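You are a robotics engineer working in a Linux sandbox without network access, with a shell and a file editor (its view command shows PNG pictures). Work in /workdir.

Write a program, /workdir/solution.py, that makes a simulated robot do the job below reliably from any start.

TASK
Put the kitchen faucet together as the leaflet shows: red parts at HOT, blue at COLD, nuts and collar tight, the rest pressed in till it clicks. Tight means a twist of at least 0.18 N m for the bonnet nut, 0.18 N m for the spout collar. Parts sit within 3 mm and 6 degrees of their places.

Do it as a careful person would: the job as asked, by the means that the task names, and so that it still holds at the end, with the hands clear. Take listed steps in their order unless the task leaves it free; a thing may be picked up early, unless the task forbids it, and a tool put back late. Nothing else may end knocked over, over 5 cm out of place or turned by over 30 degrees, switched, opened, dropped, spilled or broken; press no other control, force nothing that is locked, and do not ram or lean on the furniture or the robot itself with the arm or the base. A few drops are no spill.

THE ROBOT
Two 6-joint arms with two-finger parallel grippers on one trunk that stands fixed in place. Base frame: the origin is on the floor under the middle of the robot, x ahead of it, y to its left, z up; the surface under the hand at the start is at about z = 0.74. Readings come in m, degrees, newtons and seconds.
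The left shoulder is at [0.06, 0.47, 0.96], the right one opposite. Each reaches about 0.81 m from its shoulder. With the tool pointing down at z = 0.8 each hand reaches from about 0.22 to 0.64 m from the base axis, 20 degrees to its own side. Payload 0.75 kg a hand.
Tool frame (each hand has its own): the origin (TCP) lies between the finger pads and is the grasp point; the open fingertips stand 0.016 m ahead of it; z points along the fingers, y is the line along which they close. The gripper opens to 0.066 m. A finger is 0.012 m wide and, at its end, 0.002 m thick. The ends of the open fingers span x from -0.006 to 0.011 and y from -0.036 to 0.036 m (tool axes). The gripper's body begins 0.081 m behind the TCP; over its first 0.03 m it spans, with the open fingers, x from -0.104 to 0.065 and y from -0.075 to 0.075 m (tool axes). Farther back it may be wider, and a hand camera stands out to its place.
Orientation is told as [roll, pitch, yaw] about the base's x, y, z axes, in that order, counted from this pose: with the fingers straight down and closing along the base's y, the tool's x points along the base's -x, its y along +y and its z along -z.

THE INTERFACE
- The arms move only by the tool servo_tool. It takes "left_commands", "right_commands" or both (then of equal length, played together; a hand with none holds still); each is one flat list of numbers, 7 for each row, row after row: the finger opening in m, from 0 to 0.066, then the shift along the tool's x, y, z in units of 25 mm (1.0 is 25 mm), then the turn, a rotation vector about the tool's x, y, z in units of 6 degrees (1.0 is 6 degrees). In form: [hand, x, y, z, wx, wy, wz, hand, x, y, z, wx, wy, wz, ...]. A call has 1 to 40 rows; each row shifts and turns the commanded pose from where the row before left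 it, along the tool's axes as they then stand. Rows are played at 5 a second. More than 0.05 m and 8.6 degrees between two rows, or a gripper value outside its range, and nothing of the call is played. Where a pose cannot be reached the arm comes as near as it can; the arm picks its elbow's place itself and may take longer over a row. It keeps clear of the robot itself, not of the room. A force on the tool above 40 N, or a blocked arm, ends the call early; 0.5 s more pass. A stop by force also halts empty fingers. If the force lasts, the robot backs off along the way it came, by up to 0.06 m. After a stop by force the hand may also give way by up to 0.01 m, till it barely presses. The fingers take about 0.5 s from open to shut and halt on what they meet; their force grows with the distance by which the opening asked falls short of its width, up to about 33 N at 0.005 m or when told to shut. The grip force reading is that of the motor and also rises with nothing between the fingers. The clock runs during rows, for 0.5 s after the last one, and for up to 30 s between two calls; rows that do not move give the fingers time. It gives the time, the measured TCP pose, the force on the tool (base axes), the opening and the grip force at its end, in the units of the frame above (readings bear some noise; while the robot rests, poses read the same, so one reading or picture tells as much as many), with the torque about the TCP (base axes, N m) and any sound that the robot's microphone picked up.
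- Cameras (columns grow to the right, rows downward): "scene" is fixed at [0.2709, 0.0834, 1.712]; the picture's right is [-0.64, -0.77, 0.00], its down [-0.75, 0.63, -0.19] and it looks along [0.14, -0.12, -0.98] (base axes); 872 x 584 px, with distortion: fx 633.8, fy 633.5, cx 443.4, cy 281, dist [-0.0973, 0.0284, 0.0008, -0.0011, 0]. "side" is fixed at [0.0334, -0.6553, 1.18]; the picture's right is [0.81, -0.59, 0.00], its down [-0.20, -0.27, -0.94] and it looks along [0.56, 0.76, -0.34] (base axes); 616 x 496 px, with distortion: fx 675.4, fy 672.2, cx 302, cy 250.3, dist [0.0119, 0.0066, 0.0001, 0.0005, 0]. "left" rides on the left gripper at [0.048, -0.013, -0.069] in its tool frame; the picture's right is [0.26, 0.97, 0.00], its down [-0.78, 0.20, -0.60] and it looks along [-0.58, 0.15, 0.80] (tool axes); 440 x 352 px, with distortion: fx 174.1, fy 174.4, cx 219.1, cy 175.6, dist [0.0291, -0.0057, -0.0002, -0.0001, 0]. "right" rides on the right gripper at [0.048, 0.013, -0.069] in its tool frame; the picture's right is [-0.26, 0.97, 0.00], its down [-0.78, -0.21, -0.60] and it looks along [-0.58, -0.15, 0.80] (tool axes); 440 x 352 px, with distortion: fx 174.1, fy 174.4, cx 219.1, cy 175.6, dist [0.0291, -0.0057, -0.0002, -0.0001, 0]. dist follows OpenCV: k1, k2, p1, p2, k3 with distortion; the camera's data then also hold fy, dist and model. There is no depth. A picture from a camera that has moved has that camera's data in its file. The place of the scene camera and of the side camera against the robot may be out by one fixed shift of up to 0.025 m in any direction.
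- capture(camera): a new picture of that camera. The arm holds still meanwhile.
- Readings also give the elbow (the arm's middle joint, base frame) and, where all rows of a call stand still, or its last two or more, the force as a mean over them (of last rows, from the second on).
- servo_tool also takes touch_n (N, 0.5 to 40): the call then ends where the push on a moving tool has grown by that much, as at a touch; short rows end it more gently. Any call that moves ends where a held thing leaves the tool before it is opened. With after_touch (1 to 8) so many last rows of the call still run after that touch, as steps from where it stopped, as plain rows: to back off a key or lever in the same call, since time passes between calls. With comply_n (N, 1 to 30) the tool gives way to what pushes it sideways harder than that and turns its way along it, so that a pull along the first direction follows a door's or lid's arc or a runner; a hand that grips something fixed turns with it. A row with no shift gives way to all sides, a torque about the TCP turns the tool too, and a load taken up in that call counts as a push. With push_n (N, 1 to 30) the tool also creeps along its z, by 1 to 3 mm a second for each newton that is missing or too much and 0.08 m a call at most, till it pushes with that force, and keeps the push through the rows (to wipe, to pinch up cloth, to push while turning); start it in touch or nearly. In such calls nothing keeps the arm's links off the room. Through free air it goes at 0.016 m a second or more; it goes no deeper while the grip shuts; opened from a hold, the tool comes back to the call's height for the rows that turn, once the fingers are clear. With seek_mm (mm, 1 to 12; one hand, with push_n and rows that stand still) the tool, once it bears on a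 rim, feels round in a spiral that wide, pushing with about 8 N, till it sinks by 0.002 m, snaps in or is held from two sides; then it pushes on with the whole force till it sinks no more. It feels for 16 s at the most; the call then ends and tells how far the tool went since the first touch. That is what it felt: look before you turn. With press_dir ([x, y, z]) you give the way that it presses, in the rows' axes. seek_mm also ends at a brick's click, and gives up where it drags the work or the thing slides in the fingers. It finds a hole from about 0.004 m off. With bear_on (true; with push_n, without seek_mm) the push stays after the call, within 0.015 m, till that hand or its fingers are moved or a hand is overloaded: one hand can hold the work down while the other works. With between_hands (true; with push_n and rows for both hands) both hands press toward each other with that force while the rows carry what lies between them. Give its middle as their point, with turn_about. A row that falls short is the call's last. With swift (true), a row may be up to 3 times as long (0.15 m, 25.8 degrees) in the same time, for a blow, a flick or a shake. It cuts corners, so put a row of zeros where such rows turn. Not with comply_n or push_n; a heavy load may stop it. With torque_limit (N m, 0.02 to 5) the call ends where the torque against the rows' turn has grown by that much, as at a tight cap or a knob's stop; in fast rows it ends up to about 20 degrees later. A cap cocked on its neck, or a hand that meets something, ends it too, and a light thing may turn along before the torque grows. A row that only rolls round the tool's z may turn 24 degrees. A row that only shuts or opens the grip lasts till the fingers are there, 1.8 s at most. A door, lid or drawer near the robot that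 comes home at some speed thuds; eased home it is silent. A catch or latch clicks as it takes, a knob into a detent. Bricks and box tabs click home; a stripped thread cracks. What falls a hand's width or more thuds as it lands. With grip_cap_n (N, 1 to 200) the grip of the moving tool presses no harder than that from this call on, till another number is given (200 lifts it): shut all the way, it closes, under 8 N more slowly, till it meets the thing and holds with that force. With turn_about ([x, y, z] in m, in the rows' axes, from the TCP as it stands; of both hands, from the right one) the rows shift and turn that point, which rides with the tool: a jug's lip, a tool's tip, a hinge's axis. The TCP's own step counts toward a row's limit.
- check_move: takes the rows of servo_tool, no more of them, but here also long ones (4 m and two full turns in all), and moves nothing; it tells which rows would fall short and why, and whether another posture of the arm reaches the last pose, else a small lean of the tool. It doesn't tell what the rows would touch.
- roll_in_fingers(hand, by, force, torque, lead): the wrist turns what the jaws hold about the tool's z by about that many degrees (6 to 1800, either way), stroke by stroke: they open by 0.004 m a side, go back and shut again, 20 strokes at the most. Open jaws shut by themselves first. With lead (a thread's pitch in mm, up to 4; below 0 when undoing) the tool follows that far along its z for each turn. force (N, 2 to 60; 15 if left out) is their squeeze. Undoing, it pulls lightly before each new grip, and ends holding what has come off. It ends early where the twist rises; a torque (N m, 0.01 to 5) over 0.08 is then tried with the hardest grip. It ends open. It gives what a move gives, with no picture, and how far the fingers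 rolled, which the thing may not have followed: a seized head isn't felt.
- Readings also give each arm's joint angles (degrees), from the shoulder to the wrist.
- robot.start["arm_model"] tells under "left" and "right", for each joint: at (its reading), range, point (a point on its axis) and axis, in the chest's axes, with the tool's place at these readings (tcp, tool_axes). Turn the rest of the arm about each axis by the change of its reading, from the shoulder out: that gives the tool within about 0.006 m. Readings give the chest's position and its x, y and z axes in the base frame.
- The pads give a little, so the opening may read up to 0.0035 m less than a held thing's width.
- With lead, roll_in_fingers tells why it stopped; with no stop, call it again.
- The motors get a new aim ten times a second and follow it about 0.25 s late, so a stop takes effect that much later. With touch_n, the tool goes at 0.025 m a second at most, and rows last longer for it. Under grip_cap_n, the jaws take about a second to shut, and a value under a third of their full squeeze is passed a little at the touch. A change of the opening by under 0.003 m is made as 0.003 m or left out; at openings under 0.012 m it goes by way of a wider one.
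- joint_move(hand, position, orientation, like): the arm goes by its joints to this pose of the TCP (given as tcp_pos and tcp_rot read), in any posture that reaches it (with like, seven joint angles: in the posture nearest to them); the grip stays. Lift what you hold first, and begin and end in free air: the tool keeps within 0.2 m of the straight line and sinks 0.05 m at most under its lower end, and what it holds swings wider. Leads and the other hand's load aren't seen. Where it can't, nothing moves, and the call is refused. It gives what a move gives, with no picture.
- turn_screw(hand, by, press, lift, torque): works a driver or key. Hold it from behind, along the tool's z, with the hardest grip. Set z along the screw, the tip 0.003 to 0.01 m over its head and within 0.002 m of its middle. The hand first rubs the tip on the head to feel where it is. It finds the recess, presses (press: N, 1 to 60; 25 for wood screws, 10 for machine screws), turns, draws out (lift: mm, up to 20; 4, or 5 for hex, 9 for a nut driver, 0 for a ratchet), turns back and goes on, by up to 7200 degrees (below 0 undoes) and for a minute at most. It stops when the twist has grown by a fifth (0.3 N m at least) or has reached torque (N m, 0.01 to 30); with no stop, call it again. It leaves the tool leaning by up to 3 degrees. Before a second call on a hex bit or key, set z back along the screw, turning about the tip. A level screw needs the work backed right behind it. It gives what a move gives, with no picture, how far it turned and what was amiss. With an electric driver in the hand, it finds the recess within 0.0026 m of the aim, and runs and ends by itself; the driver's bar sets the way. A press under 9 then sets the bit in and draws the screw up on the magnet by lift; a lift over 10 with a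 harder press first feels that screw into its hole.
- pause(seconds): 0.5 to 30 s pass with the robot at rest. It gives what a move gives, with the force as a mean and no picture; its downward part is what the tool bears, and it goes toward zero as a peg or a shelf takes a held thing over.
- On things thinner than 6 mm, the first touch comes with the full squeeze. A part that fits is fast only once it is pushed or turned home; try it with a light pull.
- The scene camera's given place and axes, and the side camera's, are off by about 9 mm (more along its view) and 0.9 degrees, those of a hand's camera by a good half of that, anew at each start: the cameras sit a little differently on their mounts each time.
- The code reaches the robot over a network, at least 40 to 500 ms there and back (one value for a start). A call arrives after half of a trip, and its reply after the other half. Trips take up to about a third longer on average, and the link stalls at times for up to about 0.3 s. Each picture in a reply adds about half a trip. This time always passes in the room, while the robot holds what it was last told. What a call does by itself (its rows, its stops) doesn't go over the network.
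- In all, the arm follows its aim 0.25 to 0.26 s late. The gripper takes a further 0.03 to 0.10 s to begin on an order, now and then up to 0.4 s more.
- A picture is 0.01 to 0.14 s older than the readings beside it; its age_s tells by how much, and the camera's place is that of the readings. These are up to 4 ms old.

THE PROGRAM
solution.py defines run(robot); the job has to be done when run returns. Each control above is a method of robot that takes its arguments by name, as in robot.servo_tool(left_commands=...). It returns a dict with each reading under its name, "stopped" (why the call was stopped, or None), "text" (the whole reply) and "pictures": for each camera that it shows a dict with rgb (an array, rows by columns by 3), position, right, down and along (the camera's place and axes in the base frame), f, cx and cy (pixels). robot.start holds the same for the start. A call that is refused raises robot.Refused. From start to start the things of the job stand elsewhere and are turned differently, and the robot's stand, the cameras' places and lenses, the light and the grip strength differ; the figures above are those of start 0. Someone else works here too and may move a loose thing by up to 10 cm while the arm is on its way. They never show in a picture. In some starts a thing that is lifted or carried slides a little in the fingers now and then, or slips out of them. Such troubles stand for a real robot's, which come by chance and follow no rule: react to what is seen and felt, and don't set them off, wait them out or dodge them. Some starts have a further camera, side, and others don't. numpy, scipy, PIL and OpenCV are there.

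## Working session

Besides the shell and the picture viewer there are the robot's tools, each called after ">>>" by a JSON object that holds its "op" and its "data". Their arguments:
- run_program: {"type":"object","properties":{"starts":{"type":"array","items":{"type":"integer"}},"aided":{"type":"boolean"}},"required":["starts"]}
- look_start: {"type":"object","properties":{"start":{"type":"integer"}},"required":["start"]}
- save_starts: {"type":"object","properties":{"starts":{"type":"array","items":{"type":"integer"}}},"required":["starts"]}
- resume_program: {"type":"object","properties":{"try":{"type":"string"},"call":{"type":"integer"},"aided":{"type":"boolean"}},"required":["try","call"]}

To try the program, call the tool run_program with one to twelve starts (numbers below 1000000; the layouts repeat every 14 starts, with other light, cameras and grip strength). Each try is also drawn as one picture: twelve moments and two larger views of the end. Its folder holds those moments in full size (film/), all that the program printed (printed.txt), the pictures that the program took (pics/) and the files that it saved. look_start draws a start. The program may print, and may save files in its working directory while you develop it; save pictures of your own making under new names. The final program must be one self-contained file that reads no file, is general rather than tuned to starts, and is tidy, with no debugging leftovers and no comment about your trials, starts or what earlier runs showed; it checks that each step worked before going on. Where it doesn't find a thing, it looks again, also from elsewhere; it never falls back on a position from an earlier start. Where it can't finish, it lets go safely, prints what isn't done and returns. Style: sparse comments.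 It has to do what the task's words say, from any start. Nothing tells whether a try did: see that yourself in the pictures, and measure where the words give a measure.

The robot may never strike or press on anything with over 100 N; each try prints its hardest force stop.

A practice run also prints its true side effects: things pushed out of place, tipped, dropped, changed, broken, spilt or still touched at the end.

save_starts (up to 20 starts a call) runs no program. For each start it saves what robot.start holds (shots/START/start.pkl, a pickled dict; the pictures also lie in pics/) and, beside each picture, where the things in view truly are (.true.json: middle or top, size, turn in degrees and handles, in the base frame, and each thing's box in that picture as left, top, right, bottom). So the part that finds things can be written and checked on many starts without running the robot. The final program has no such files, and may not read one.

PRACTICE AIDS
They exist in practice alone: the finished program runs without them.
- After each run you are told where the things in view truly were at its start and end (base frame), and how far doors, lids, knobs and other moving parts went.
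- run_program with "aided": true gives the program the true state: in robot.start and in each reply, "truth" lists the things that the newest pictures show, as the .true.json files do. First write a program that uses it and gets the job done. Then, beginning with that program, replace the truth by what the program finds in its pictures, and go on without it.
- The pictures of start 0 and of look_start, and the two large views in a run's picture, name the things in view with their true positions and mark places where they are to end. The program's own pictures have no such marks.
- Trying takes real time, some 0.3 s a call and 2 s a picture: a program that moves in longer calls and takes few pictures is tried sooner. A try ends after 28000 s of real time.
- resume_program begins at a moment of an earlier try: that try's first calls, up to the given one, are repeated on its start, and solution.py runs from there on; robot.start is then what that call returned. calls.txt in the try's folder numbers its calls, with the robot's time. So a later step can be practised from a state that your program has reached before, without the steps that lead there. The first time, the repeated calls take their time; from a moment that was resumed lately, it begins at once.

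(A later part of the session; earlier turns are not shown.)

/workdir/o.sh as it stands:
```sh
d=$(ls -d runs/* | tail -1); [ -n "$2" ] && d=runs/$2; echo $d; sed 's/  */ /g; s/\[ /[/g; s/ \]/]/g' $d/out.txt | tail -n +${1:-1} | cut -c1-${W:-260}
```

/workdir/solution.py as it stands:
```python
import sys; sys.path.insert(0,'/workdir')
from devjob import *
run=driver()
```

>>> {"op": "run_program", "data": {"starts": [52,53,54,55,56,57,58,59,60,61,62,64], "aided": true}}

```text
start 52: the program ran to its end; ended at 1429 s after 841 calls; force stops 0; side effects: none; picture: runs/029_start52/film.png
truly, at the start (base frame, m): red valve cartridge middle [0.432, 0.237, 0.772], turned -83.0 degrees; blue valve cartridge middle [0.486, 0.244, 0.772], turned -83.0 degrees; spout bushing middle [0.453, -0.255, 0.778], turned -88.0 degrees; bonnet nut middle [0.326, 0.236, 0.749], turned -86.0 degrees; bonnet nut middle [0.32, 0.078, 0.749], turned -104.0 degrees; cross handle middle [0.392, -0.086, 0.756], turned -108.0 degrees; cross handle middle [0.316, -0.23, 0.756], turned -106.0 degrees; red index button middle [0.536, 0.25, 0.76], turned -83.0 degrees; blue index button middle [0.58, 0.256, 0.76], turned -83.0 degrees; spout collar middle [0.418, 0.099, 0.752], turned -91.0 degrees; gooseneck spout middle [0.546, -0.217, 0.852], turned -88.0 degrees; cartridge board middle [0.504, 0.246, 0.749], turned -83.0 degrees; spout board middle [0.528, -0.236, 0.762], turned -88.0 degrees; faucet leaflet middle [0.726, 0.048, 0.873], turned -90.0 degrees
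truly, at the end (base frame, m): red valve cartridge middle [0.51, 0.102, 0.838], turned -92.0 degrees; blue valve cartridge middle [0.509, -0.102, 0.838], turned -123.0 degrees; spout bushing middle [0.51, 0.0, 0.829], turned -29.0 degrees; bonnet nut middle [0.51, 0.101, 0.834], turned -88.0 degrees; bonnet nut middle [0.51, -0.102, 0.834], turned -147.0 degrees; cross handle middle [0.51, 0.101, 0.866], turned 0.0 degrees; cross handle middle [0.51, -0.102, 0.866], turned -92.0 degrees; red index button middle [0.51, 0.101, 0.885], turned -97.0 degrees; blue index button middle [0.51, -0.102, 0.885], turned -145.0 degrees; spout collar middle [0.51, 0.0, 0.837], turned -136.0 degrees; gooseneck spout middle [0.455, 0.0, 0.918], turned -90.0 degrees; cartridge board middle [0.501, 0.249, 0.749], turned -82.0 degrees; spout board middle [0.515, -0.242, 0.762], turned -86.0 degrees
done 11

start 53: the program ran to its end; ended at 1552 s after 945 calls; force stops 1, the hardest at 40 N; side effects: none; picture: runs/029_start53/film.png
truly, at the start (base frame, m): red valve cartridge middle [0.4, 0.24, 0.772], turned -93.0 degrees; blue valve cartridge middle [0.455, 0.238, 0.772], turned -93.0 degrees; spout bushing middle [0.353, -0.278, 0.778], turned -88.0 degrees; bonnet nut middle [0.414, 0.085, 0.749], turned -97.0 degrees; bonnet nut middle [0.307, 0.006, 0.749], turned -70.0 degrees; cross handle middle [0.407, -0.078, 0.756], turned -75.0 degrees; cross handle middle [0.316, -0.15, 0.756], turned -89.0 degrees; red index button middle [0.505, 0.235, 0.76], turned -93.0 degrees; blue index button middle [0.55, 0.233, 0.76], turned -93.0 degrees; spout collar middle [0.41, 0.02, 0.752], turned -56.0 degrees; gooseneck spout middle [0.446,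 -0.241, 0.852], turned -88.0 degrees; cartridge board middle [0.473, 0.237, 0.749], turned -93.0 degrees; spout board middle [0.428, -0.259, 0.762], turned -88.0 degrees; faucet leaflet middle [0.719, 0.031, 0.873], turned -94.0 degrees
truly, at the end (base frame, m): red valve cartridge middle [0.51, 0.101, 0.838], turned -108.0 degrees; blue valve cartridge middle [0.51, -0.102, 0.838], turned -144.0 degrees; spout bushing middle [0.51, 0.0, 0.829], turned -148.0 degrees; bonnet nut middle [0.51, 0.101, 0.834], turned -147.0 degrees; bonnet nut middle [0.51, -0.102, 0.834], turned -94.0 degrees; cross handle middle [0.51, 0.101, 0.866], turned 92.0 degrees; cross handle middle [0.51, -0.102, 0.866], turned -88.0 degrees; red index button middle [0.51, 0.101, 0.885], turned -122.0 degrees; blue index button middle [0.51, -0.102, 0.885], turned -121.0 degrees; spout collar middle [0.51, 0.0, 0.837], turned -82.0 degrees; gooseneck spout middle [0.455, 0.0, 0.918], turned -90.0 degrees; spout board middle [0.425, -0.262, 0.762], turned -88.0 degrees; cartridge board middle [0.473, 0.237, 0.749], turned -93.0 degrees
spout collar: stopped in row 3 (left hand): the force on the tool passed its limit at 40 N (the readings are from after the stop); the commanded pose is now the measured one
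bonnet nut: stopped in row 4 (right hand): the held thing left the tool; the commanded pose is now the measured one
done 11

start 54: the program ran to its end; ended at 1907 s after 1068 calls; force stops 9, the hardest at 44 N; side effects: faucet handle1 is still touched; faucet button1 is still touched; picture: runs/029_start54/film.png
truly, at the start (base frame, m): red valve cartridge middle [0.406, 0.237, 0.772], turned -94.0 degrees; blue valve cartridge middle [0.461, 0.233, 0.772], turned -94.0 degrees; spout bushing middle [0.438, -0.242, 0.778], turned -85.0 degrees; bonnet nut middle [0.408, 0.13, 0.749], turned -92.0 degrees; bonnet nut middle [0.308, 0.009, 0.749], turned -58.0 degrees; cross handle middle [0.332, -0.084, 0.756], turned -102.0 degrees; cross handle middle [0.358, -0.189, 0.756], turned -73.0 degrees; red index button middle [0.511, 0.23, 0.76], turned -94.0 degrees; blue index button middle [0.556, 0.226, 0.76], turned -94.0 degrees; spout collar middle [0.409, -0.024, 0.752], turned -101.0 degrees; gooseneck spout middle [0.529, -0.2, 0.852], turned -85.0 degrees; cartridge board middle [0.478, 0.232, 0.749], turned -94.0 degrees; spout board middle [0.512, -0.219, 0.762], turned -85.0 degrees; faucet leaflet middle [0.727, 0.092, 0.873], turned -85.0 degrees
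truly, at the end (base frame, m): red valve cartridge middle [0.51, 0.102, 0.838], turned -110.0 degrees; blue valve cartridge middle [0.51, -0.102, 0.838], turned 175.0 degrees; bonnet nut middle [0.51, 0.102, 0.834], turned -129.0 degrees; bonnet nut middle [0.51, -0.102, 0.834], turned -122.0 degrees; cross handle middle [0.51, 0.102, 0.866], turned -89.0 degrees; cross handle middle [0.51, -0.102, 0.866], turned -88.0 degrees; red index button middle [0.51, 0.102, 0.885], turned -110.0 degrees; blue index button middle [0.508, -0.09, 0.891], turned -58.0 degrees; spout collar middle [0.51, 0.0, 0.837], turned -126.0 degrees; gooseneck spout middle [0.455, -0.001, 0.918], turned -89.0 degrees; spout board middle [0.509, -0.221, 0.762], turned -85.0 degrees; faucet leaflet middle [0.727, 0.092, 0.873], turned -85.0 degrees; cartridge board middle [0.475, 0.233, 0.749], turned -94.0 degrees
bonnet nut: the fingers missed the bonnet nut
bonnet nut: stopped in row 4 (right hand): the force on the tool passed its limit at 40 N (the readings are from after the stop); the commanded pose is now the measured one
blue button: stopped in row 3 (right hand): the force on the tool passed its limit at 44 N (the readings are from after the stop); the commanded pose is now the measured one
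blue button: stopped in row 3 (right hand): the force on the tool passed its limit at 40 N (the readings are from after the stop); the commanded pose is now the measured one
blue button: stopped in row 3 (right hand): the force on the tool passed its limit at 42 N (the readings are from after the stop); the commanded pose is now the measured one
blue button: stopped in row 3 (right hand): the force on the tool passed its limit at 41 N (the readings are from after the stop); the commanded pose is now the measured one
blue button: stopped in row 4 (right hand): the force on the tool passed its limit at 42 N (the readings are from after the stop); the commanded pose is now the measured one
blue button: stopped in row 3 (right hand): the force on the tool passed its limit at 42 N (the readings are from after the stop); the commanded pose is now the measured one
blue button: stopped in row 2 (right hand): the force on the tool passed its limit at 41 N (the readings are from after the stop); the commanded pose is now the measured one
blue button: stopped in row 5 (right hand): the force on the tool passed its limit at 40 N (the readings are from after the stop); the commanded pose is now the measured one
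GAVE UP gave up on the blue button
no room to put the blue button down
done 10

start 55: the program ran to its end; ended at 1358 s after 849 calls; force stops 0; side effects: none; picture: runs/029_start55/film.png
truly, at the start (base frame, m): red valve cartridge middle [0.351, 0.281, 0.772], turned -91.0 degrees; blue valve cartridge middle [0.406, 0.28, 0.772], turned -91.0 degrees; spout bushing middle [0.453, -0.275, 0.778], turned -79.0 degrees; bonnet nut middle [0.394, 0.17, 0.749], turned -111.0 degrees; bonnet nut middle [0.417, 0.021, 0.749], turned -85.0 degrees; cross handle middle [0.396, -0.088, 0.756], turned -85.0 degrees; cross handle middle [0.371, -0.169, 0.756], turned -102.0 degrees; red index button middle [0.456, 0.279, 0.76], turned -91.0 degrees; blue index button middle [0.501, 0.278, 0.76], turned -91.0 degrees; spout collar middle [0.332, 0.036, 0.752], turned -81.0 degrees; gooseneck spout middle [0.54, -0.224, 0.852], turned -79.0 degrees; spout board middle [0.525, -0.246, 0.762], turned -79.0 degrees; cartridge board middle [0.424, 0.28, 0.749], turned -91.0 degrees
truly, at the end (base frame, m): red valve cartridge middle [0.51, 0.102, 0.838], turned -106.0 degrees; blue valve cartridge middle [0.51, -0.102, 0.838], turned -137.0 degrees; spout bushing middle [0.51, 0.0, 0.829], turned -32.0 degrees; bonnet nut middle [0.51, 0.102, 0.834], turned -114.0 degrees; bonnet nut middle [0.51, -0.102, 0.834], turned -73.0 degrees; cross handle middle [0.51, 0.102, 0.866], turned -87.0 degrees; cross handle middle [0.51, -0.102, 0.866], turned -91.0 degrees; red index button middle [0.51, 0.102, 0.885], turned -106.0 degrees; blue index button middle [0.51, -0.102, 0.885], turned -151.0 degrees; spout collar middle [0.51, 0.0, 0.837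], turned -80.0 degrees; gooseneck spout middle [0.455, 0.0, 0.918], turned -90.0 degrees; cartridge board middle [0.422, 0.282, 0.749], turned -90.0 degrees; spout board middle [0.519, -0.25, 0.762], turned -79.0 degrees
done 11

start 56: the program ran to its end; ended at 1381 s after 837 calls; force stops 0; side effects: none; picture: runs/029_start56/film.png
truly, at the start (base frame, m): red valve cartridge middle [0.429, 0.197, 0.772], turned -62.0 degrees; blue valve cartridge middle [0.478, 0.223, 0.772], turned -62.0 degrees; spout bushing middle [0.423, -0.247, 0.778], turned -91.0 degrees; bonnet nut middle [0.29, 0.197, 0.749], turned -89.0 degrees; bonnet nut middle [0.347, 0.052, 0.749], turned -88.0 degrees; cross handle middle [0.415, 0.003, 0.756], turned -98.0 degrees; cross handle middle [0.362, -0.123, 0.756], turned -56.0 degrees; red index button middle [0.522, 0.247, 0.76], turned -62.0 degrees; blue index button middle [0.562, 0.268, 0.76], turned -62.0 degrees; spout collar middle [0.289, -0.029, 0.752], turned -75.0 degrees; gooseneck spout middle [0.518, -0.215, 0.852], turned -91.0 degrees; wall plate middle [0.653, 0.714, 0.951], turned -93.0 degrees; wall plate middle [0.651, 0.622, 0.957], turned -93.0 degrees; wall plate middle [0.651, 0.623, 0.951], turned -94.0 degrees; spout board middle [0.499, -0.233, 0.762], turned -91.0 degrees
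truly, at the end (base frame, m): red valve cartridge middle [0.51, 0.102, 0.838], turned -77.0 degrees; blue valve cartridge middle [0.51, -0.102, 0.838], turned -138.0 degrees; spout bushing middle [0.51, 0.0, 0.829], turned -121.0 degrees; bonnet nut middle [0.51, 0.101, 0.834], turned -90.0 degrees; bonnet nut middle [0.51, -0.102, 0.834], turned -155.0 degrees; cross handle middle [0.51, 0.101, 0.866], turned 1.0 degrees; cross handle middle [0.51, -0.102, 0.866], turned -87.0 degrees; red index button middle [0.51, 0.101, 0.885], turned -91.0 degrees; blue index button middle [0.51, -0.102, 0.885], turned -107.0 degrees; spout collar middle [0.51, 0.0, 0.837], turned -27.0 degrees; gooseneck spout middle [0.455, -0.001, 0.918], turned -89.0 degrees; spout board middle [0.497, -0.234, 0.762], turned -92.0 degrees; cartridge board middle [0.492, 0.232, 0.749], turned -62.0 degrees
done 11

start 57: the program ran to its end; ended at 1347 s after 794 calls; force stops 0; side effects: none; picture: runs/029_start57/film.png
truly, at the start (base frame, m): red valve cartridge middle [0.406, 0.26, 0.772], turned -98.0 degrees; blue valve cartridge middle [0.46, 0.252, 0.772], turned -98.0 degrees; spout bushing middle [0.406, -0.261, 0.778], turned -86.0 degrees; bonnet nut middle [0.423, 0.142, 0.749], turned -104.0 degrees; bonnet nut middle [0.35, 0.131, 0.749], turned -80.0 degrees; cross handle middle [0.34, -0.067, 0.756], turned -70.0 degrees; cross handle middle [0.332, -0.157, 0.756], turned -89.0 degrees; red index button middle [0.51, 0.245, 0.76], turned -98.0 degrees; blue index button middle [0.554, 0.239, 0.76], turned -98.0 degrees; spout collar middle [0.331, 0.022, 0.752], turned -85.0 degrees; gooseneck spout middle [0.498, -0.221, 0.852],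 turned -86.0 degrees; cartridge board middle [0.477, 0.25, 0.749], turned -98.0 degrees; spout board middle [0.48, -0.24, 0.762], turned -86.0 degrees
truly, at the end (base frame, m): red valve cartridge middle [0.51, 0.102, 0.838], turned -113.0 degrees; blue valve cartridge middle [0.51, -0.101, 0.838], turned -175.0 degrees; spout bushing middle [0.51, 0.0, 0.829], turned -131.0 degrees; bonnet nut middle [0.51, 0.101, 0.834], turned -139.0 degrees; bonnet nut middle [0.51, -0.102, 0.834], turned -130.0 degrees; cross handle middle [0.51, 0.101, 0.866], turned -91.0 degrees; cross handle middle [0.51, -0.102, 0.866], turned -92.0 degrees; red index button middle [0.51, 0.101, 0.885], turned -127.0 degrees; blue index button middle [0.51, -0.102, 0.885], turned -125.0 degrees; spout collar middle [0.51, 0.0, 0.837], turned -102.0 degrees; gooseneck spout middle [0.455, 0.0, 0.918], turned -90.0 degrees; spout board middle [0.48, -0.241, 0.762], turned -86.0 degrees; cartridge board middle [0.476, 0.251, 0.749], turned -98.0 degrees
done 11

start 58: the program ran to its end; ended at 1683 s after 859 calls; force stops 1, the hardest at 40 N; side effects: none; picture: runs/029_start58/film.png
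truly, at the start (base frame, m): red valve cartridge middle [0.419, 0.249, 0.772], turned -89.0 degrees; blue valve cartridge middle [0.474, 0.25, 0.772], turned -89.0 degrees; spout bushing middle [0.426, -0.229, 0.778], turned -97.0 degrees; bonnet nut middle [0.338, 0.261, 0.749], turned -81.0 degrees; bonnet nut middle [0.293, 0.109, 0.749], turned -53.0 degrees; cross handle middle [0.384, -0.084, 0.756], turned -115.0 degrees; cross handle middle [0.343, -0.204, 0.756], turned -58.0 degrees; red index button middle [0.524, 0.251, 0.76], turned -89.0 degrees; blue index button middle [0.569, 0.252, 0.76], turned -89.0 degrees; spout collar middle [0.319, 0.038, 0.752], turned -105.0 degrees; gooseneck spout middle [0.524, -0.207, 0.852], turned -97.0 degrees; spout board middle [0.504, -0.223, 0.762], turned -97.0 degrees; cartridge board middle [0.492, 0.251, 0.749], turned -89.0 degrees
truly, at the end (base frame, m): red valve cartridge middle [0.51, 0.102, 0.838], turned -104.0 degrees; blue valve cartridge middle [0.51, -0.101, 0.838], turned 166.0 degrees; spout bushing middle [0.51, 0.0, 0.829], turned -132.0 degrees; bonnet nut middle [0.51, 0.102, 0.834], turned -101.0 degrees; bonnet nut middle [0.51, -0.102, 0.834], turned -130.0 degrees; cross handle middle [0.51, 0.102, 0.866], turned -2.0 degrees; cross handle middle [0.51, -0.101, 0.866], turned -89.0 degrees; red index button middle [0.51, 0.102, 0.885], turned -119.0 degrees; blue index button middle [0.51, -0.102, 0.885], turned -150.0 degrees; spout collar middle [0.51, 0.0, 0.837], turned -78.0 degrees; gooseneck spout middle [0.455, 0.0, 0.918], turned -90.0 degrees; cartridge board middle [0.488, 0.252, 0.749], turned -89.0 degrees; spout board middle [0.501, -0.224, 0.762], turned -98.0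 degrees
blue cartridge: stopped in row 3 (right hand): the force on the tool passed its limit at 40 N (the readings are from after the stop); the commanded pose is now the measured one
done 11

start 59: the program ran to its end; ended at 1320 s after 799 calls; force stops 0; side effects: none; picture: runs/029_start59/film.png
truly, at the start (base frame, m): red valve cartridge middle [0.41, 0.219, 0.772], turned -72.0 degrees; blue valve cartridge middle [0.462, 0.237, 0.772], turned -72.0 degrees; spout bushing middle [0.404, -0.241, 0.778], turned -82.0 degrees; bonnet nut middle [0.325, 0.196, 0.749], turned -73.0 degrees; bonnet nut middle [0.409, 0.023, 0.749], turned -86.0 degrees; cross handle middle [0.304, -0.079, 0.756], turned -53.0 degrees; cross handle middle [0.314, -0.226, 0.756], turned -61.0 degrees; red index button middle [0.509, 0.252, 0.76], turned -72.0 degrees; blue index button middle [0.552, 0.266, 0.76], turned -72.0 degrees; spout collar middle [0.419, 0.088, 0.752], turned -67.0 degrees; gooseneck spout middle [0.493, -0.195, 0.852], turned -82.0 degrees; spout board middle [0.477, -0.215, 0.762], turned -82.0 degrees; cartridge board middle [0.478, 0.242, 0.749], turned -72.0 degrees; faucet leaflet middle [0.749, 0.038, 0.873], turned -78.0 degrees
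truly, at the end (base frame, m): red valve cartridge middle [0.51, 0.102, 0.838], turned -87.0 degrees; blue valve cartridge middle [0.51, -0.102, 0.838], turned -177.0 degrees; spout bushing middle [0.51, 0.0, 0.829], turned -131.0 degrees; bonnet nut middle [0.51, 0.101, 0.834], turned -69.0 degrees; bonnet nut middle [0.51, -0.102, 0.834], turned -137.0 degrees; cross handle middle [0.51, 0.101, 0.866], turned -2.0 degrees; cross handle middle [0.51, -0.102, 0.866], turned -87.0 degrees; red index button middle [0.51, 0.101, 0.885], turned -101.0 degrees; blue index button middle [0.51, -0.102, 0.885], turned -117.0 degrees; spout collar middle [0.51, 0.0, 0.837], turned -100.0 degrees; gooseneck spout middle [0.455, 0.001, 0.918], turned -91.0 degrees; spout board middle [0.476, -0.216, 0.762], turned -82.0 degrees; cartridge board middle [0.477, 0.243, 0.749], turned -72.0 degrees
done 11

start 60: the program ran to its end; ended at 1368 s after 848 calls; force stops 0; side effects: none; picture: runs/029_start60/film.png
truly, at the start (base frame, m): red valve cartridge middle [0.427, 0.263, 0.772], turned -92.0 degrees; blue valve cartridge middle [0.482, 0.261, 0.772], turned -92.0 degrees; spout bushing middle [0.4, -0.285, 0.778], turned -77.0 degrees; bonnet nut middle [0.355, 0.243, 0.749], turned -87.0 degrees; bonnet nut middle [0.275, 0.026, 0.749], turned -88.0 degrees; cross handle middle [0.384, -0.053, 0.756], turned -113.0 degrees; cross handle middle [0.319, -0.234, 0.756], turned -56.0 degrees; red index button middle [0.532, 0.259, 0.76], turned -92.0 degrees; blue index button middle [0.576, 0.257, 0.76], turned -92.0 degrees; spout collar middle [0.421, 0.155, 0.752], turned -89.0 degrees; gooseneck spout middle [0.485, -0.231, 0.852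], turned -77.0 degrees; cartridge board middle [0.499, 0.26, 0.749], turned -92.0 degrees; spout board middle [0.471, -0.253, 0.762], turned -77.0 degrees
truly, at the end (base frame, m): red valve cartridge middle [0.51, 0.102, 0.838], turned -109.0 degrees; blue valve cartridge middle [0.51, -0.102, 0.838], turned -142.0 degrees; spout bushing middle [0.51, 0.0, 0.829], turned -130.0 degrees; bonnet nut middle [0.51, 0.101, 0.834], turned -120.0 degrees; bonnet nut middle [0.51, -0.102, 0.834], turned -130.0 degrees; cross handle middle [0.51, 0.101, 0.866], turned -177.0 degrees; cross handle middle [0.51, -0.102, 0.866], turned -91.0 degrees; red index button middle [0.51, 0.101, 0.885], turned -107.0 degrees; blue index button middle [0.51, -0.102, 0.885], turned -121.0 degrees; spout collar middle [0.51, 0.0, 0.837], turned -119.0 degrees; gooseneck spout middle [0.455, 0.0, 0.918], turned -90.0 degrees; spout board middle [0.469, -0.253, 0.762], turned -79.0 degrees; cartridge board middle [0.498, 0.261, 0.749], turned -92.0 degrees
done 11

start 61: the program ran to its end; ended at 1449 s after 743 calls; force stops 1, the hardest at 40 N; side effects: none; picture: runs/029_start61/film.png
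truly, at the start (base frame, m): red valve cartridge middle [0.399, 0.23, 0.772], turned -84.0 degrees; blue valve cartridge middle [0.453, 0.236, 0.772], turned -84.0 degrees; spout bushing middle [0.397, -0.251, 0.778], turned -88.0 degrees; bonnet nut middle [0.309, 0.246, 0.749], turned -77.0 degrees; bonnet nut middle [0.314, 0.146, 0.749], turned -72.0 degrees; cross handle middle [0.413, 0.045, 0.756], turned -101.0 degrees; cross handle middle [0.358, -0.063, 0.756], turned -107.0 degrees; red index button middle [0.503, 0.241, 0.76], turned -84.0 degrees; blue index button middle [0.548, 0.246, 0.76], turned -84.0 degrees; spout collar middle [0.331, 0.059, 0.752], turned -89.0 degrees; gooseneck spout middle [0.49, -0.213, 0.852], turned -88.0 degrees; spout board middle [0.473, -0.231, 0.762], turned -88.0 degrees; cartridge board middle [0.471, 0.238, 0.749], turned -84.0 degrees
truly, at the end (base frame, m): red valve cartridge middle [0.51, 0.101, 0.838], turned -99.0 degrees; blue valve cartridge middle [0.51, -0.101, 0.838], turned -171.0 degrees; spout bushing middle [0.51, 0.0, 0.829], turned -24.0 degrees; bonnet nut middle [0.51, 0.101, 0.834], turned -78.0 degrees; bonnet nut middle [0.51, -0.102, 0.834], turned -129.0 degrees; cross handle middle [0.344, 0.054, 0.756], turned -72.0 degrees; cross handle middle [0.358, -0.063, 0.756], turned -107.0 degrees; red index button middle [0.502, 0.242, 0.76], turned -84.0 degrees; blue index button middle [0.289, -0.023, 0.748], turned -128.0 degrees; spout collar middle [0.51, 0.0, 0.837], turned -129.0 degrees; gooseneck spout middle [0.396, -0.18, 0.85], turned -150.0 degrees; spout board middle [0.349, -0.229, 0.762], turned -105.0 degrees; cartridge board middle [0.469, 0.238, 0.749], turned -84.0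 degrees
spout collar: stopped in row 2 (right hand): the force on the tool passed its limit at 40 N (the readings are from after the stop); the commanded pose is now the measured one
spout: the spout isn't in its place
spout: no spout in sight
spout: no spout in sight
GAVE UP dev: enough surveys
done 6

start 62: the program ran to its end; ended at 1438 s after 861 calls; force stops 0; side effects: none; picture: runs/029_start62/film.png
truly, at the start (base frame, m): red valve cartridge middle [0.424, 0.25, 0.772], turned -96.0 degrees; blue valve cartridge middle [0.479, 0.244, 0.772], turned -96.0 degrees; spout bushing middle [0.451, -0.301, 0.778], turned -69.0 degrees; bonnet nut middle [0.43, 0.135, 0.749], turned -101.0 degrees; bonnet nut middle [0.29, 0.086, 0.749], turned -59.0 degrees; cross handle middle [0.371, -0.064, 0.756], turned -94.0 degrees; cross handle middle [0.338, -0.18, 0.756], turned -34.0 degrees; red index button middle [0.529, 0.238, 0.76], turned -96.0 degrees; blue index button middle [0.574, 0.234, 0.76], turned -96.0 degrees; spout collar middle [0.41, 0.062, 0.752], turned -65.0 degrees; gooseneck spout middle [0.528, -0.236, 0.852], turned -69.0 degrees; spout board middle [0.517, -0.259, 0.762], turned -69.0 degrees; cartridge board middle [0.496, 0.242, 0.749], turned -96.0 degrees
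truly, at the end (base frame, m): red valve cartridge middle [0.51, 0.102, 0.838], turned -127.0 degrees; blue valve cartridge middle [0.51, -0.101, 0.838], turned -142.0 degrees; spout bushing middle [0.51, 0.0, 0.829], turned -25.0 degrees; bonnet nut middle [0.51, 0.102, 0.834], turned 178.0 degrees; bonnet nut middle [0.51, -0.102, 0.834], turned -110.0 degrees; cross handle middle [0.51, 0.102, 0.866], turned -2.0 degrees; cross handle middle [0.51, -0.102, 0.866], turned -1.0 degrees; red index button middle [0.51, 0.102, 0.885], turned -111.0 degrees; blue index button middle [0.51, -0.102, 0.885], turned -150.0 degrees; spout collar middle [0.51, 0.0, 0.837], turned -59.0 degrees; gooseneck spout middle [0.455, -0.001, 0.918], turned -89.0 degrees; cartridge board middle [0.492, 0.243, 0.749], turned -96.0 degrees; spout board middle [0.514, -0.261, 0.762], turned -70.0 degrees
done 11

start 64: the program ran to its end; ended at 1571 s after 847 calls; force stops 3, the hardest at 76 N; side effects: none; picture: runs/029_start64/film.png
truly, at the start (base frame, m): red valve cartridge middle [0.415, 0.28, 0.772], turned -89.0 degrees; blue valve cartridge middle [0.47, 0.281, 0.772], turned -89.0 degrees; spout bushing middle [0.345, -0.274, 0.778], turned -92.0 degrees; bonnet nut middle [0.349, 0.188, 0.749], turned -97.0 degrees; bonnet nut middle [0.29, 0.046, 0.749], turned -72.0 degrees; cross handle middle [0.416, 0.013, 0.756], turned -73.0 degrees; cross handle middle [0.307, -0.061, 0.756], turned -65.0 degrees; red index button middle [0.52, 0.282, 0.76], turned -89.0 degrees; blue index button middle [0.565, 0.283, 0.76], turned -89.0 degrees; spout collar middle [0.395, 0.119, 0.752], turned -66.0 degrees; gooseneck spout middle [0.441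, -0.243, 0.852], turned -92.0 degrees; spout board middle [0.422, -0.26, 0.762], turned -92.0 degrees; cartridge board middle [0.487, 0.281, 0.749], turned -89.0 degrees
truly, at the end (base frame, m): red valve cartridge middle [0.51, 0.102, 0.838], turned -103.0 degrees; blue valve cartridge middle [0.51, -0.102, 0.838], turned -120.0 degrees; spout bushing middle [0.51, 0.0, 0.829], turned -152.0 degrees; bonnet nut middle [0.51, 0.102, 0.834], turned -107.0 degrees; bonnet nut middle [0.51, -0.102, 0.834], turned -82.0 degrees; cross handle middle [0.346, 0.048, 0.756], turned -103.0 degrees; cross handle middle [0.307, -0.061, 0.756], turned -65.0 degrees; red index button middle [0.525, 0.292, 0.766], turned -156.0 degrees; blue index button middle [0.566, 0.293, 0.766], turned -142.0 degrees; spout collar middle [0.51, 0.0, 0.837], turned -92.0 degrees; gooseneck spout middle [0.455, 0.0, 0.918], turned -90.0 degrees; spout board middle [0.42, -0.261, 0.762], turned -92.0 degrees; cartridge board middle [0.488, 0.282, 0.749], turned -88.0 degrees
spout: stopped in row 3 (right hand): the held thing left the tool; the commanded pose is now the measured one
spout: stopped in row 6 (right hand): the force on the tool passed its limit at 58 N (the readings are from after the stop); the commanded pose is now the measured one
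spout: the blue button isn't in its place
spout: stopped in row 4 (left hand): the force on the tool passed its limit at 56 N (the readings are from after the stop); the commanded pose is now the measured one
spout: no blue button in sight
spout: no red button in sight
spout: stopped in row 5 (left hand): the force on the tool passed its limit at 76 N (the readings are from after the stop); the commanded pose is now the measured one
spout: no red button in sight
GAVE UP gave up on the spout
done 6
```

```bash
cd /workdir; python tev.py 029 2>&1 | cut -c1-200 | grep -v "it sank" | head -70
```

```text
029_start52
029_start53
  324 553.5 stopped: stopped in row 3 (left hand): the force on the tool passed its limit at 40 N (the readings are from after the stop); the commanded pose is now the mea heard: None
  615 1049.9 stopped: stopped in row 4 (right hand): the held thing left the tool; the commanded pose is now the measured one heard: None
029_start54
  655 1240.6 stopped: stopped in row 4 (right hand): the force on the tool passed its limit at 40 N (the readings are from after the stop); the commanded pose is now the me heard: None
  890 1652.8 stopped: stopped in row 3 (right hand): the force on the tool passed its limit at 44 N (the readings are from after the stop); the commanded pose is now the me heard: None
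  916 1688.5 stopped: stopped in row 3 (right hand): the force on the tool passed its limit at 40 N (the readings are from after the stop); the commanded pose is now the me heard: None
  946 1728.8 stopped: stopped in row 3 (right hand): the force on the tool passed its limit at 42 N (the readings are from after the stop); the commanded pose is now the me heard: None
  969 1761.1 stopped: stopped in row 3 (right hand): the force on the tool passed its limit at 41 N (the readings are from after the stop); the commanded pose is now the me heard: None
  989 1793.2 stopped: stopped in row 4 (right hand): the force on the tool passed its limit at 42 N (the readings are from after the stop); the commanded pose is now the me heard: None
  1006 1820.2 stopped: stopped in row 3 (right hand): the force on the tool passed its limit at 42 N (the readings are from after the stop); the commanded pose is now the me heard: None
  1031 1859.0 stopped: stopped in row 2 (right hand): the force on the tool passed its limit at 41 N (the readings are from after the stop); the commanded pose is now the me heard: None
  1064 1903.5 stopped: stopped in row 5 (right hand): the force on the tool passed its limit at 40 N (the readings are from after the stop); the commanded pose is now the me heard: None
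029_start55
029_start56
029_start57
029_start58
  164 347.8 stopped: stopped in row 3 (right hand): the force on the tool passed its limit at 40 N (the readings are from after the stop); the commanded pose is now the me heard: None
029_start59
029_start60
029_start61
  186 335.4 stopped: stopped in row 2 (right hand): the force on the tool passed its limit at 40 N (the readings are from after the stop); the commanded pose is now the me heard: None
  638 1145.1 gooseneck spout [0.488, -0.213, 0.852] -> [0.396, -0.18, 0.85] tilt 3 yaw -87.0 -150.0 near 0.25
  638 1145.1 spout board [0.471, -0.234, 0.762] -> [0.349, -0.229, 0.762] tilt 0 yaw -87.0 -105.0 near 0.29
029_start62
  729 1244.2 cross handle [0.345, 0.055, 0.756] -> [0.3, 0.016, 0.756] tilt 0 yaw -74.0 -73.0 near 0.09
029_start64
  77 189.6 wall plate [0.803, 0.438, 0.951] -> [0.651, 0.623, 0.951] tilt 0 yaw -90.0 -94.0 near 0.44
  77 189.6 wall plate [0.803, 0.438, 0.957] -> [0.651, 0.622, 0.957] tilt 0 yaw -89.0 -93.0 near 0.44
  79 191.4 wall plate [0.651, 0.622, 0.957] -> [0.803, 0.438, 0.951] tilt 0 yaw -93.0 -90.0 near 0.44
  80 192.5 wall plate [0.651, 0.623, 0.951] -> [0.651, 0.622, 0.957] tilt 0 yaw -94.0 -93.0 near 0.44
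  83 195.5 wall plate [0.651, 0.622, 0.957] -> [0.803, 0.438, 0.951] tilt 0 yaw -93.0 -90.0 near 0.45
  87 199.5 wall plate [0.651, 0.623, 0.951] -> [0.651, 0.622, 0.957] tilt 0 yaw -94.0 -93.0 near 0.45
  111 232.0 wall plate [0.651, 0.622, 0.957] -> [0.803, 0.438, 0.951] tilt 0 yaw -93.0 -90.0 near 0.45
  111 232.0 wall plate [0.651, 0.622, 0.957] -> [0.803, 0.438, 0.957] tilt 0 yaw -93.0 -89.0 near 0.45
  122 249.3 red index button [0.519, 0.282, 0.76] -> [0.526, 0.292, 0.766] tilt 39 yaw -89.0 -156.0 near 0.06
  122 249.3 blue index button [0.564, 0.283, 0.76] -> [0.571, 0.292, 0.766] tilt 39 yaw -89.0 -142.0 near 0.10
  708 1251.4 stopped: stopped in row 3 (right hand): the held thing left the tool; the commanded pose is now the measured one heard: snap
  744 1331.0 stopped: stopped in row 6 (right hand): the force on the tool passed its limit at 58 N (the readings are from after the stop); the commanded pose is now the me heard: None
  792 1435.6 stopped: stopped in row 4 (left hand): the force on the tool passed its limit at 56 N (the readings are from after the stop); the commanded pose is now the mea heard: None
  842 1565.6 stopped: stopped in row 5 (left hand): the force on the tool passed its limit at 76 N (the readings are from after the stop); the commanded pose is now the mea heard: None
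```

```bash
cd /workdir && W=200 sh o.sh 1 029_start64 | awk '/STEP 6/,0' | grep -v FINAL | head -70
```

```text
590 t1033 STEP 6 spout cpu 90
590 t1033 pick left cross handle [-93.5 12.9 740.4] az -28 lean 20 strain 1.7
590 t1033 way r 17 rows 67 nodes 9 edges 0.8s toll 0.0
593 t1044 locate reg[-0.2 -0.1 0.1] q 0.62 s 85 alt [] d [-0.6 0.1 -0.5] | true-est [0.4 -0.3 -0.3] yaw 17 tilt 0
595 t1046 locate reg[0.1 0.0 0.2] q 0.61 s 81 alt [] d [0.0 0.1 2.4] | true-est [0.4 -0.4 -0.3] yaw 17 tilt 0
597 t1048 locate reg[0.3 0.1 0.2] q 0.51 s 67 alt [] d [0.3 0.2 0.2] | true-est [0.2 -0.7 -0.3] yaw 17 tilt 0
598 t1049 grip l F[-5.3 8.8 2.5] Mz -0.07 w 27.4 33.6 
602 t1054 inspect-SLID reg[-0.4 -0.1 -0.3] q 0.53 s 57 d [-3.5 0.0 2.1 0.1 -10.3 0.6] w 27.4 foot[-95.1 8.5 -57.9] tilt[-9.2 4.2] yaw 18.3 | true-est [-6.6 3.0 -1.1] yaw 19 tilt 2
602 t1054 set_down [-166.7 51.6 740.0]
604 t1057 inspect-SLID reg[0.1 -0.2 -0.2] q 0.63 s 63 d [4.0 -0.3 -3.8 0.1 8.9 0.8] w 27.3 foot[-171.9 -41.9 -63.4] tilt[4.6 -7.8] yaw -15.7 | true-est [2.1 -4.2 -7.6] yaw -14 tilt 8
610 t1066 set down
610 t1066 pick left blue button [54.9 282.4 753.0] az -60 lean 0 strain 3.7
610 t1066 way l 17 rows 59 nodes 16 edges 0.9s toll 0.0
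612 t1088 locate reg- q 0.47 s 19 alt [0.9 0.0 0.0] d [6.8 9.1 -0.0] | true-est [-1.7 0.1 -1.0] yaw -52 tilt 39
612 t1088 pick left blue button [61.7 291.5 753.0] az -90 lean 0 strain 6.3
612 t1088 way l 7 rows 32 nodes 3 edges 0.4s toll 0.1
614 t1104 locate reg[-0.1 0.2 -0.1] q 0.40 s 16 alt [0.0 0.0] d [-0.3 -0.9 -0.0] | true-est [-1.4 0.9 -1.0] yaw -52 tilt 39
616 t1106 locate reg[0.0 -0.0 -0.0] q 0.45 s 18 alt [] d [0.6 -0.2 -0.0] | true-est [-2.0 1.1 -1.0] yaw -52 tilt 39
622 t1112 locate reg- q 0.35 s 14 alt [] d [-0.9 -0.4 -0.0] | true-est [-1.1 1.5 -1.0] yaw -52 tilt 39
623 t1114 grip l F[4.6 -3.6 -0.9] Mz -0.13 w 19.1 33.1 
625 t1117 pick left blue button [61.2 290.1 753.0] az -90 lean 0 strain 4.7
627 t1132 locate reg[-0.1 -0.0 -0.0] q 0.46 s 18 alt [0.0 0.1] d [-0.4 1.2 0.0] | true-est [-1.7 0.3 -1.0] yaw -52 tilt 40
631 t1136 locate reg[0.1 0.0 -0.1] q 0.36 s 14 alt [] d [0.1 -0.4 -0.0] | true-est [-1.8 0.7 -1.0] yaw -52 tilt 40
637 t1142 locate reg- q 0.42 s 17 alt [] d [-1.5 -0.1 0.0] | true-est [-0.3 0.8 -1.0] yaw -52 tilt 40
640 t1145 grip l F[8.3 -6.8 -0.9] Mz -0.04 w 19.3 33.2 
642 t1149 pick left blue button [59.3 290.9 753.0] az -90 lean 0 strain 5.5
644 t1164 locate reg[-0.1 -0.1 0.0] q 0.52 s 21 alt [0.0 0.0] d [-0.9 0.6 0.0] | true-est [-1.4 1.1 -1.0] yaw -53 tilt 40
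646 t1166 locate reg[0.2 0.0 0.0] q 0.32 s 13 alt [] d [-0.2 -0.3 -0.0] | true-est [-1.2 1.5 -1.0] yaw -53 tilt 40
652 t1172 locate reg- q 0.36 s 14 alt [] d [-0.2 -0.1 -0.0] | true-est [-1.0 1.6 -1.0] yaw -53 tilt 40
655 t1176 grip l F[10.2 -6.9 -0.9] Mz -0.03 w 19.3 33.2 
657 t1179 pick right spout [-13.3 -245.0 741.8] az 88 lean 45 strain 3.4
658 t1184 way r 30 rows 77 nodes 9 edges 0.8s toll 0.0
660 t1192 locate reg- q 0.77 s 93 alt [4.8 5.1] d [2.3 0.2 1.0] | true-est [-1.4 -0.5 0.4] yaw -5 tilt 1
662 t1195 locate reg- q 0.77 s 79 alt [] d [-0.5 -1.7 -2.3] | true-est [-0.8 1.2 0.4] yaw -5 tilt 1
664 t1197 locate reg- q 0.69 s 60 alt [] d [-0.2 -0.5 -2.8] | true-est [-0.6 1.7 0.4] yaw -5 tilt 1
667 t1200 grip r F[2.7 0.5 -1.2] Mz 0.01 w 17.3 32.7 
671 t1206 inspect reg[-0.3 -0.1 0.0] q 0.78 s 77 d [0.7 0.2 0.6 0.0 -0.2 0.1] w 17.3 foot[-13.0 -145.8 -34.5] tilt[-0.8 0.8] yaw -5.6 | true-est [0.7 2.0 1.5] yaw -5 tilt 1
671 t1206 way r 15 rows 63 nodes 12 edges 1.0s toll 0.0
675 t1214 inspect reg- q 0.62 s 200 d [-1.4 -0.0 -0.2 0.8 -0.9 0.4] w 17.3 foot[0.4 0.1 28.6] tilt[-0.2 -0.1] yaw -0.8 | true-est [2.3 0.5 1.4] yaw 1 tilt 0
682 t1221 inspect reg- q 0.61 s 197 d [-0.7 -0.1 0.7 0.1 0.2 -0.1] w 17.3 foot[-4.2 1.8 17.3] tilt[0.2 0.2] yaw 0.4 | true-est [2.9 -0.2 1.7] yaw 2 tilt 1
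689 t1227 inspect reg[-0.2 0.1 -0.2] q 0.60 s 193 d [0.4 0.1 -0.8 -0.5 0.3 -0.3] w 17.3 foot[-0.2 -0.6 18.9] tilt[0.4 0.5] yaw 0.1 | true-est [3.0 0.2 1.1] yaw 1 tilt 1
690 t1230 push 0 r F[16.4 12.4 -2.0] Mz 0.01 w 17.3 foot[1.5 -1.3 11.0] tilt[-0.2 -0.1] yaw 0.1 
691 t1234 push 0 r F[2.3 1.1 0.1] Mz 0.03 w 17.3 foot[0.3 -0.4 -21.2] tilt[-0.5 -0.0] yaw -0.1 
693 t1234 inspect reg[-0.2 0.1 0.0] q 0.51 s 164 d [1.1 0.0 0.3 -0.5 0.6 -0.0] w 17.3 foot[-0.1 -2.2 -22.3] tilt[-0.1 0.6] yaw 0.3 | true-est [1.9 1.8 2.3] yaw 1 tilt 0
699 t1239 inspect reg- q 0.52 s 169 d [-0.2 -0.1 0.5 -0.1 0.3 -0.0] w 17.1 foot[0.5 -0.4 -22.5] tilt[-0.2 0.7] yaw 0.5 | true-est [1.2 0.9 2.5] yaw 1 tilt 0
700 t1241 push 4 r F[5.9 5.3 5.9] Mz -0.15 w 17.1 foot[-0.6 -0.9 -27.7] tilt[0.1 -0.1] yaw 0.0 
701 t1242 push 8 r F[4.3 2.1 11.3] Mz -0.03 w 17.1 foot[-0.8 -0.5 -27.7] tilt[0.2 -0.4] yaw -0.1 
702 t1244 push 12 r F[-3.1 -3.1 12.7] Mz -0.15 w 17.3 foot[-1.0 -0.7 -27.6] tilt[0.2 -0.2] yaw 0.0 
703 t1245 push 16 r F[8.8 4.4 19.4] Mz 0.02 w 17.3 foot[-1.1 -0.8 -27.6] tilt[0.2 -0.2] yaw 0.1 
704 t1246 push 20 r F[9.8 6.1 23.0] Mz 0.05 w 17.3 foot[-1.3 -0.9 -27.7] tilt[0.3 -0.3] yaw 0.0 
705 t1247 push 24 r F[-1.2 -2.0 23.6] Mz -0.20 w 17.3 foot[-1.7 -1.0 -27.7] tilt[0.3 -0.2] yaw 0.1 
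706 t1248 push 28 r F[0.2 -0.8 27.6] Mz -0.09 w 17.3 foot[-1.8 -1.3 -27.7] tilt[0.4 -0.2] yaw 0.1 
707 t1250 push 32 r F[7.6 4.8 26.3] Mz -0.10 w 17.7 foot[-3.0 -5.2 -37.1] tilt[1.0 0.6] yaw 0.2 
709 t1252 TROUBLE Trouble stopped in row 3 (right hand): the held thing left the tool; the commanded pose is now the measured one
745 t1332 TROUBLE Trouble stopped in row 6 (right hand): the force on the tool passed its limit at 58 N (the readings are from after the stop); the commanded pose is now the measured one
745 t1332 pick left blue button [58.0 291.1 753.0] az -90 lean 0 strain 5.7
748 t1357 locate reg[0.0 0.0 -0.0] q 0.54 s 22 alt [0.4 0.0] d [0.1 0.4 -0.0] | true-est [-1.1 1.2 -1.0] yaw -52 tilt 40
754 t1362 locate reg[-0.1 -0.1 -0.0] q 0.50 s 20 alt [] d [0.2 0.0 0.0] | true-est [-1.3 1.2 -1.0] yaw -52 tilt 40
760 t1368 locate reg- q 0.39 s 16 alt [] d [-2.1 -0.2 0.0] | true-est [0.8 1.4 -1.0] yaw -52 tilt 40
763 t1372 grip l F[9.1 -6.1 -1.5] Mz -0.06 w 19.2 33.0 
765 t1375 pick left blue button [56.3 291.2 753.0] az -90 lean 0 strain 5.9
767 t1390 locate reg[0.1 0.0 0.1] q 0.54 s 22 alt [0.3 0.3] d [1.2 0.3 0.0] | true-est [-1.5 1.1 -1.0] yaw -52 tilt 40
769 t1391 locate reg[0.0 0.1 -0.1] q 0.39 s 16 alt [] d [0.6 -0.2 0.0] | true-est [-2.0 1.4 -1.0] yaw -52 tilt 40
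775 t1398 TROUBLE Lost the blue button isn't in its place
793 t1436 TROUBLE Trouble stopped in row 4 (left hand): the force on the tool passed its limit at 56 N (the readings are from after the stop); the commanded pose is now the measured one
793 t1436 TROUBLE Lost no blue button in sight
826 t1510 stock 16 pics: cartridge board [-22.2 281.2 740.5], spout board [-88.9 -261.4 739.9], cross handle [-202.3 -61.0 740.1], cross handle [-163.4 47.9 740.5], blue button [59.1 293.7 753.0]
826 t1510 TRUTH red valve cartridge [0.2 101.6 838.0] t0, blue valve cartridge [0.3 -102.4 838.0] t0, spout bushing [0.3 -0.4 829.0] t0, bonnet nut [0.2 101.6 834.0] t0, bonnet nut [0.3 -102.4 834.0] 
826 t1510 TROUBLE Lost no red button in sight
843 t1566 TROUBLE Trouble stopped in row 5 (left hand): the force on the tool passed its limit at 76 N (the readings are from after the stop); the commanded pose is now the measured one
```

```bash
cd /workdir && ls && wc -l src/*.py && cat o.sh && cat stub.sh && cat build.sh
```

```text
__pycache__
axes006.pkl
build.sh
cams010.pkl
dev.py
devjob.py
e1.py
ed.py
exp.py
fr.pkl
lg.py
lib.py
mont.py
o.sh
old
pics
plot.py
probeA.pkl
runs
sh.py
shots
solution.py
src
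start0
stub.sh
t31.py
t32.py
t33.py
t34.py
t35.py
t36.py
t37.py
t38.py
t40.py
t41.py
t42.py
t43.py
t44.py
t45.py
t46.py
t47.py
t48.py
t49.py
t50.py
tev.py
util.py
v
   73 src/a_geom.py
  230 src/b_vision.py
  239 src/c_models.py
  311 src/d_arm.py
  198 src/e_room.py
  525 src/f_job.py
 1576 total
d=$(ls -d runs/* | tail -1); [ -n "$2" ] && d=runs/$2; echo $d; sed 's/  */ /g; s/\[ /[/g; s/ \]/]/g' $d/out.txt | tail -n +${1:-1} | cut -c1-${W:-260}
#!/bin/sh
cd /workdir && printf "import sys; sys.path.insert(0,'/workdir')\nfrom devjob import *\nrun=driver($1)\n" > solution.py
#!/bin/sh
cd /workdir && cat src/*.py > solution.py && python -c "import ast;ast.parse(open('solution.py').read())" && wc -l solution.py
```

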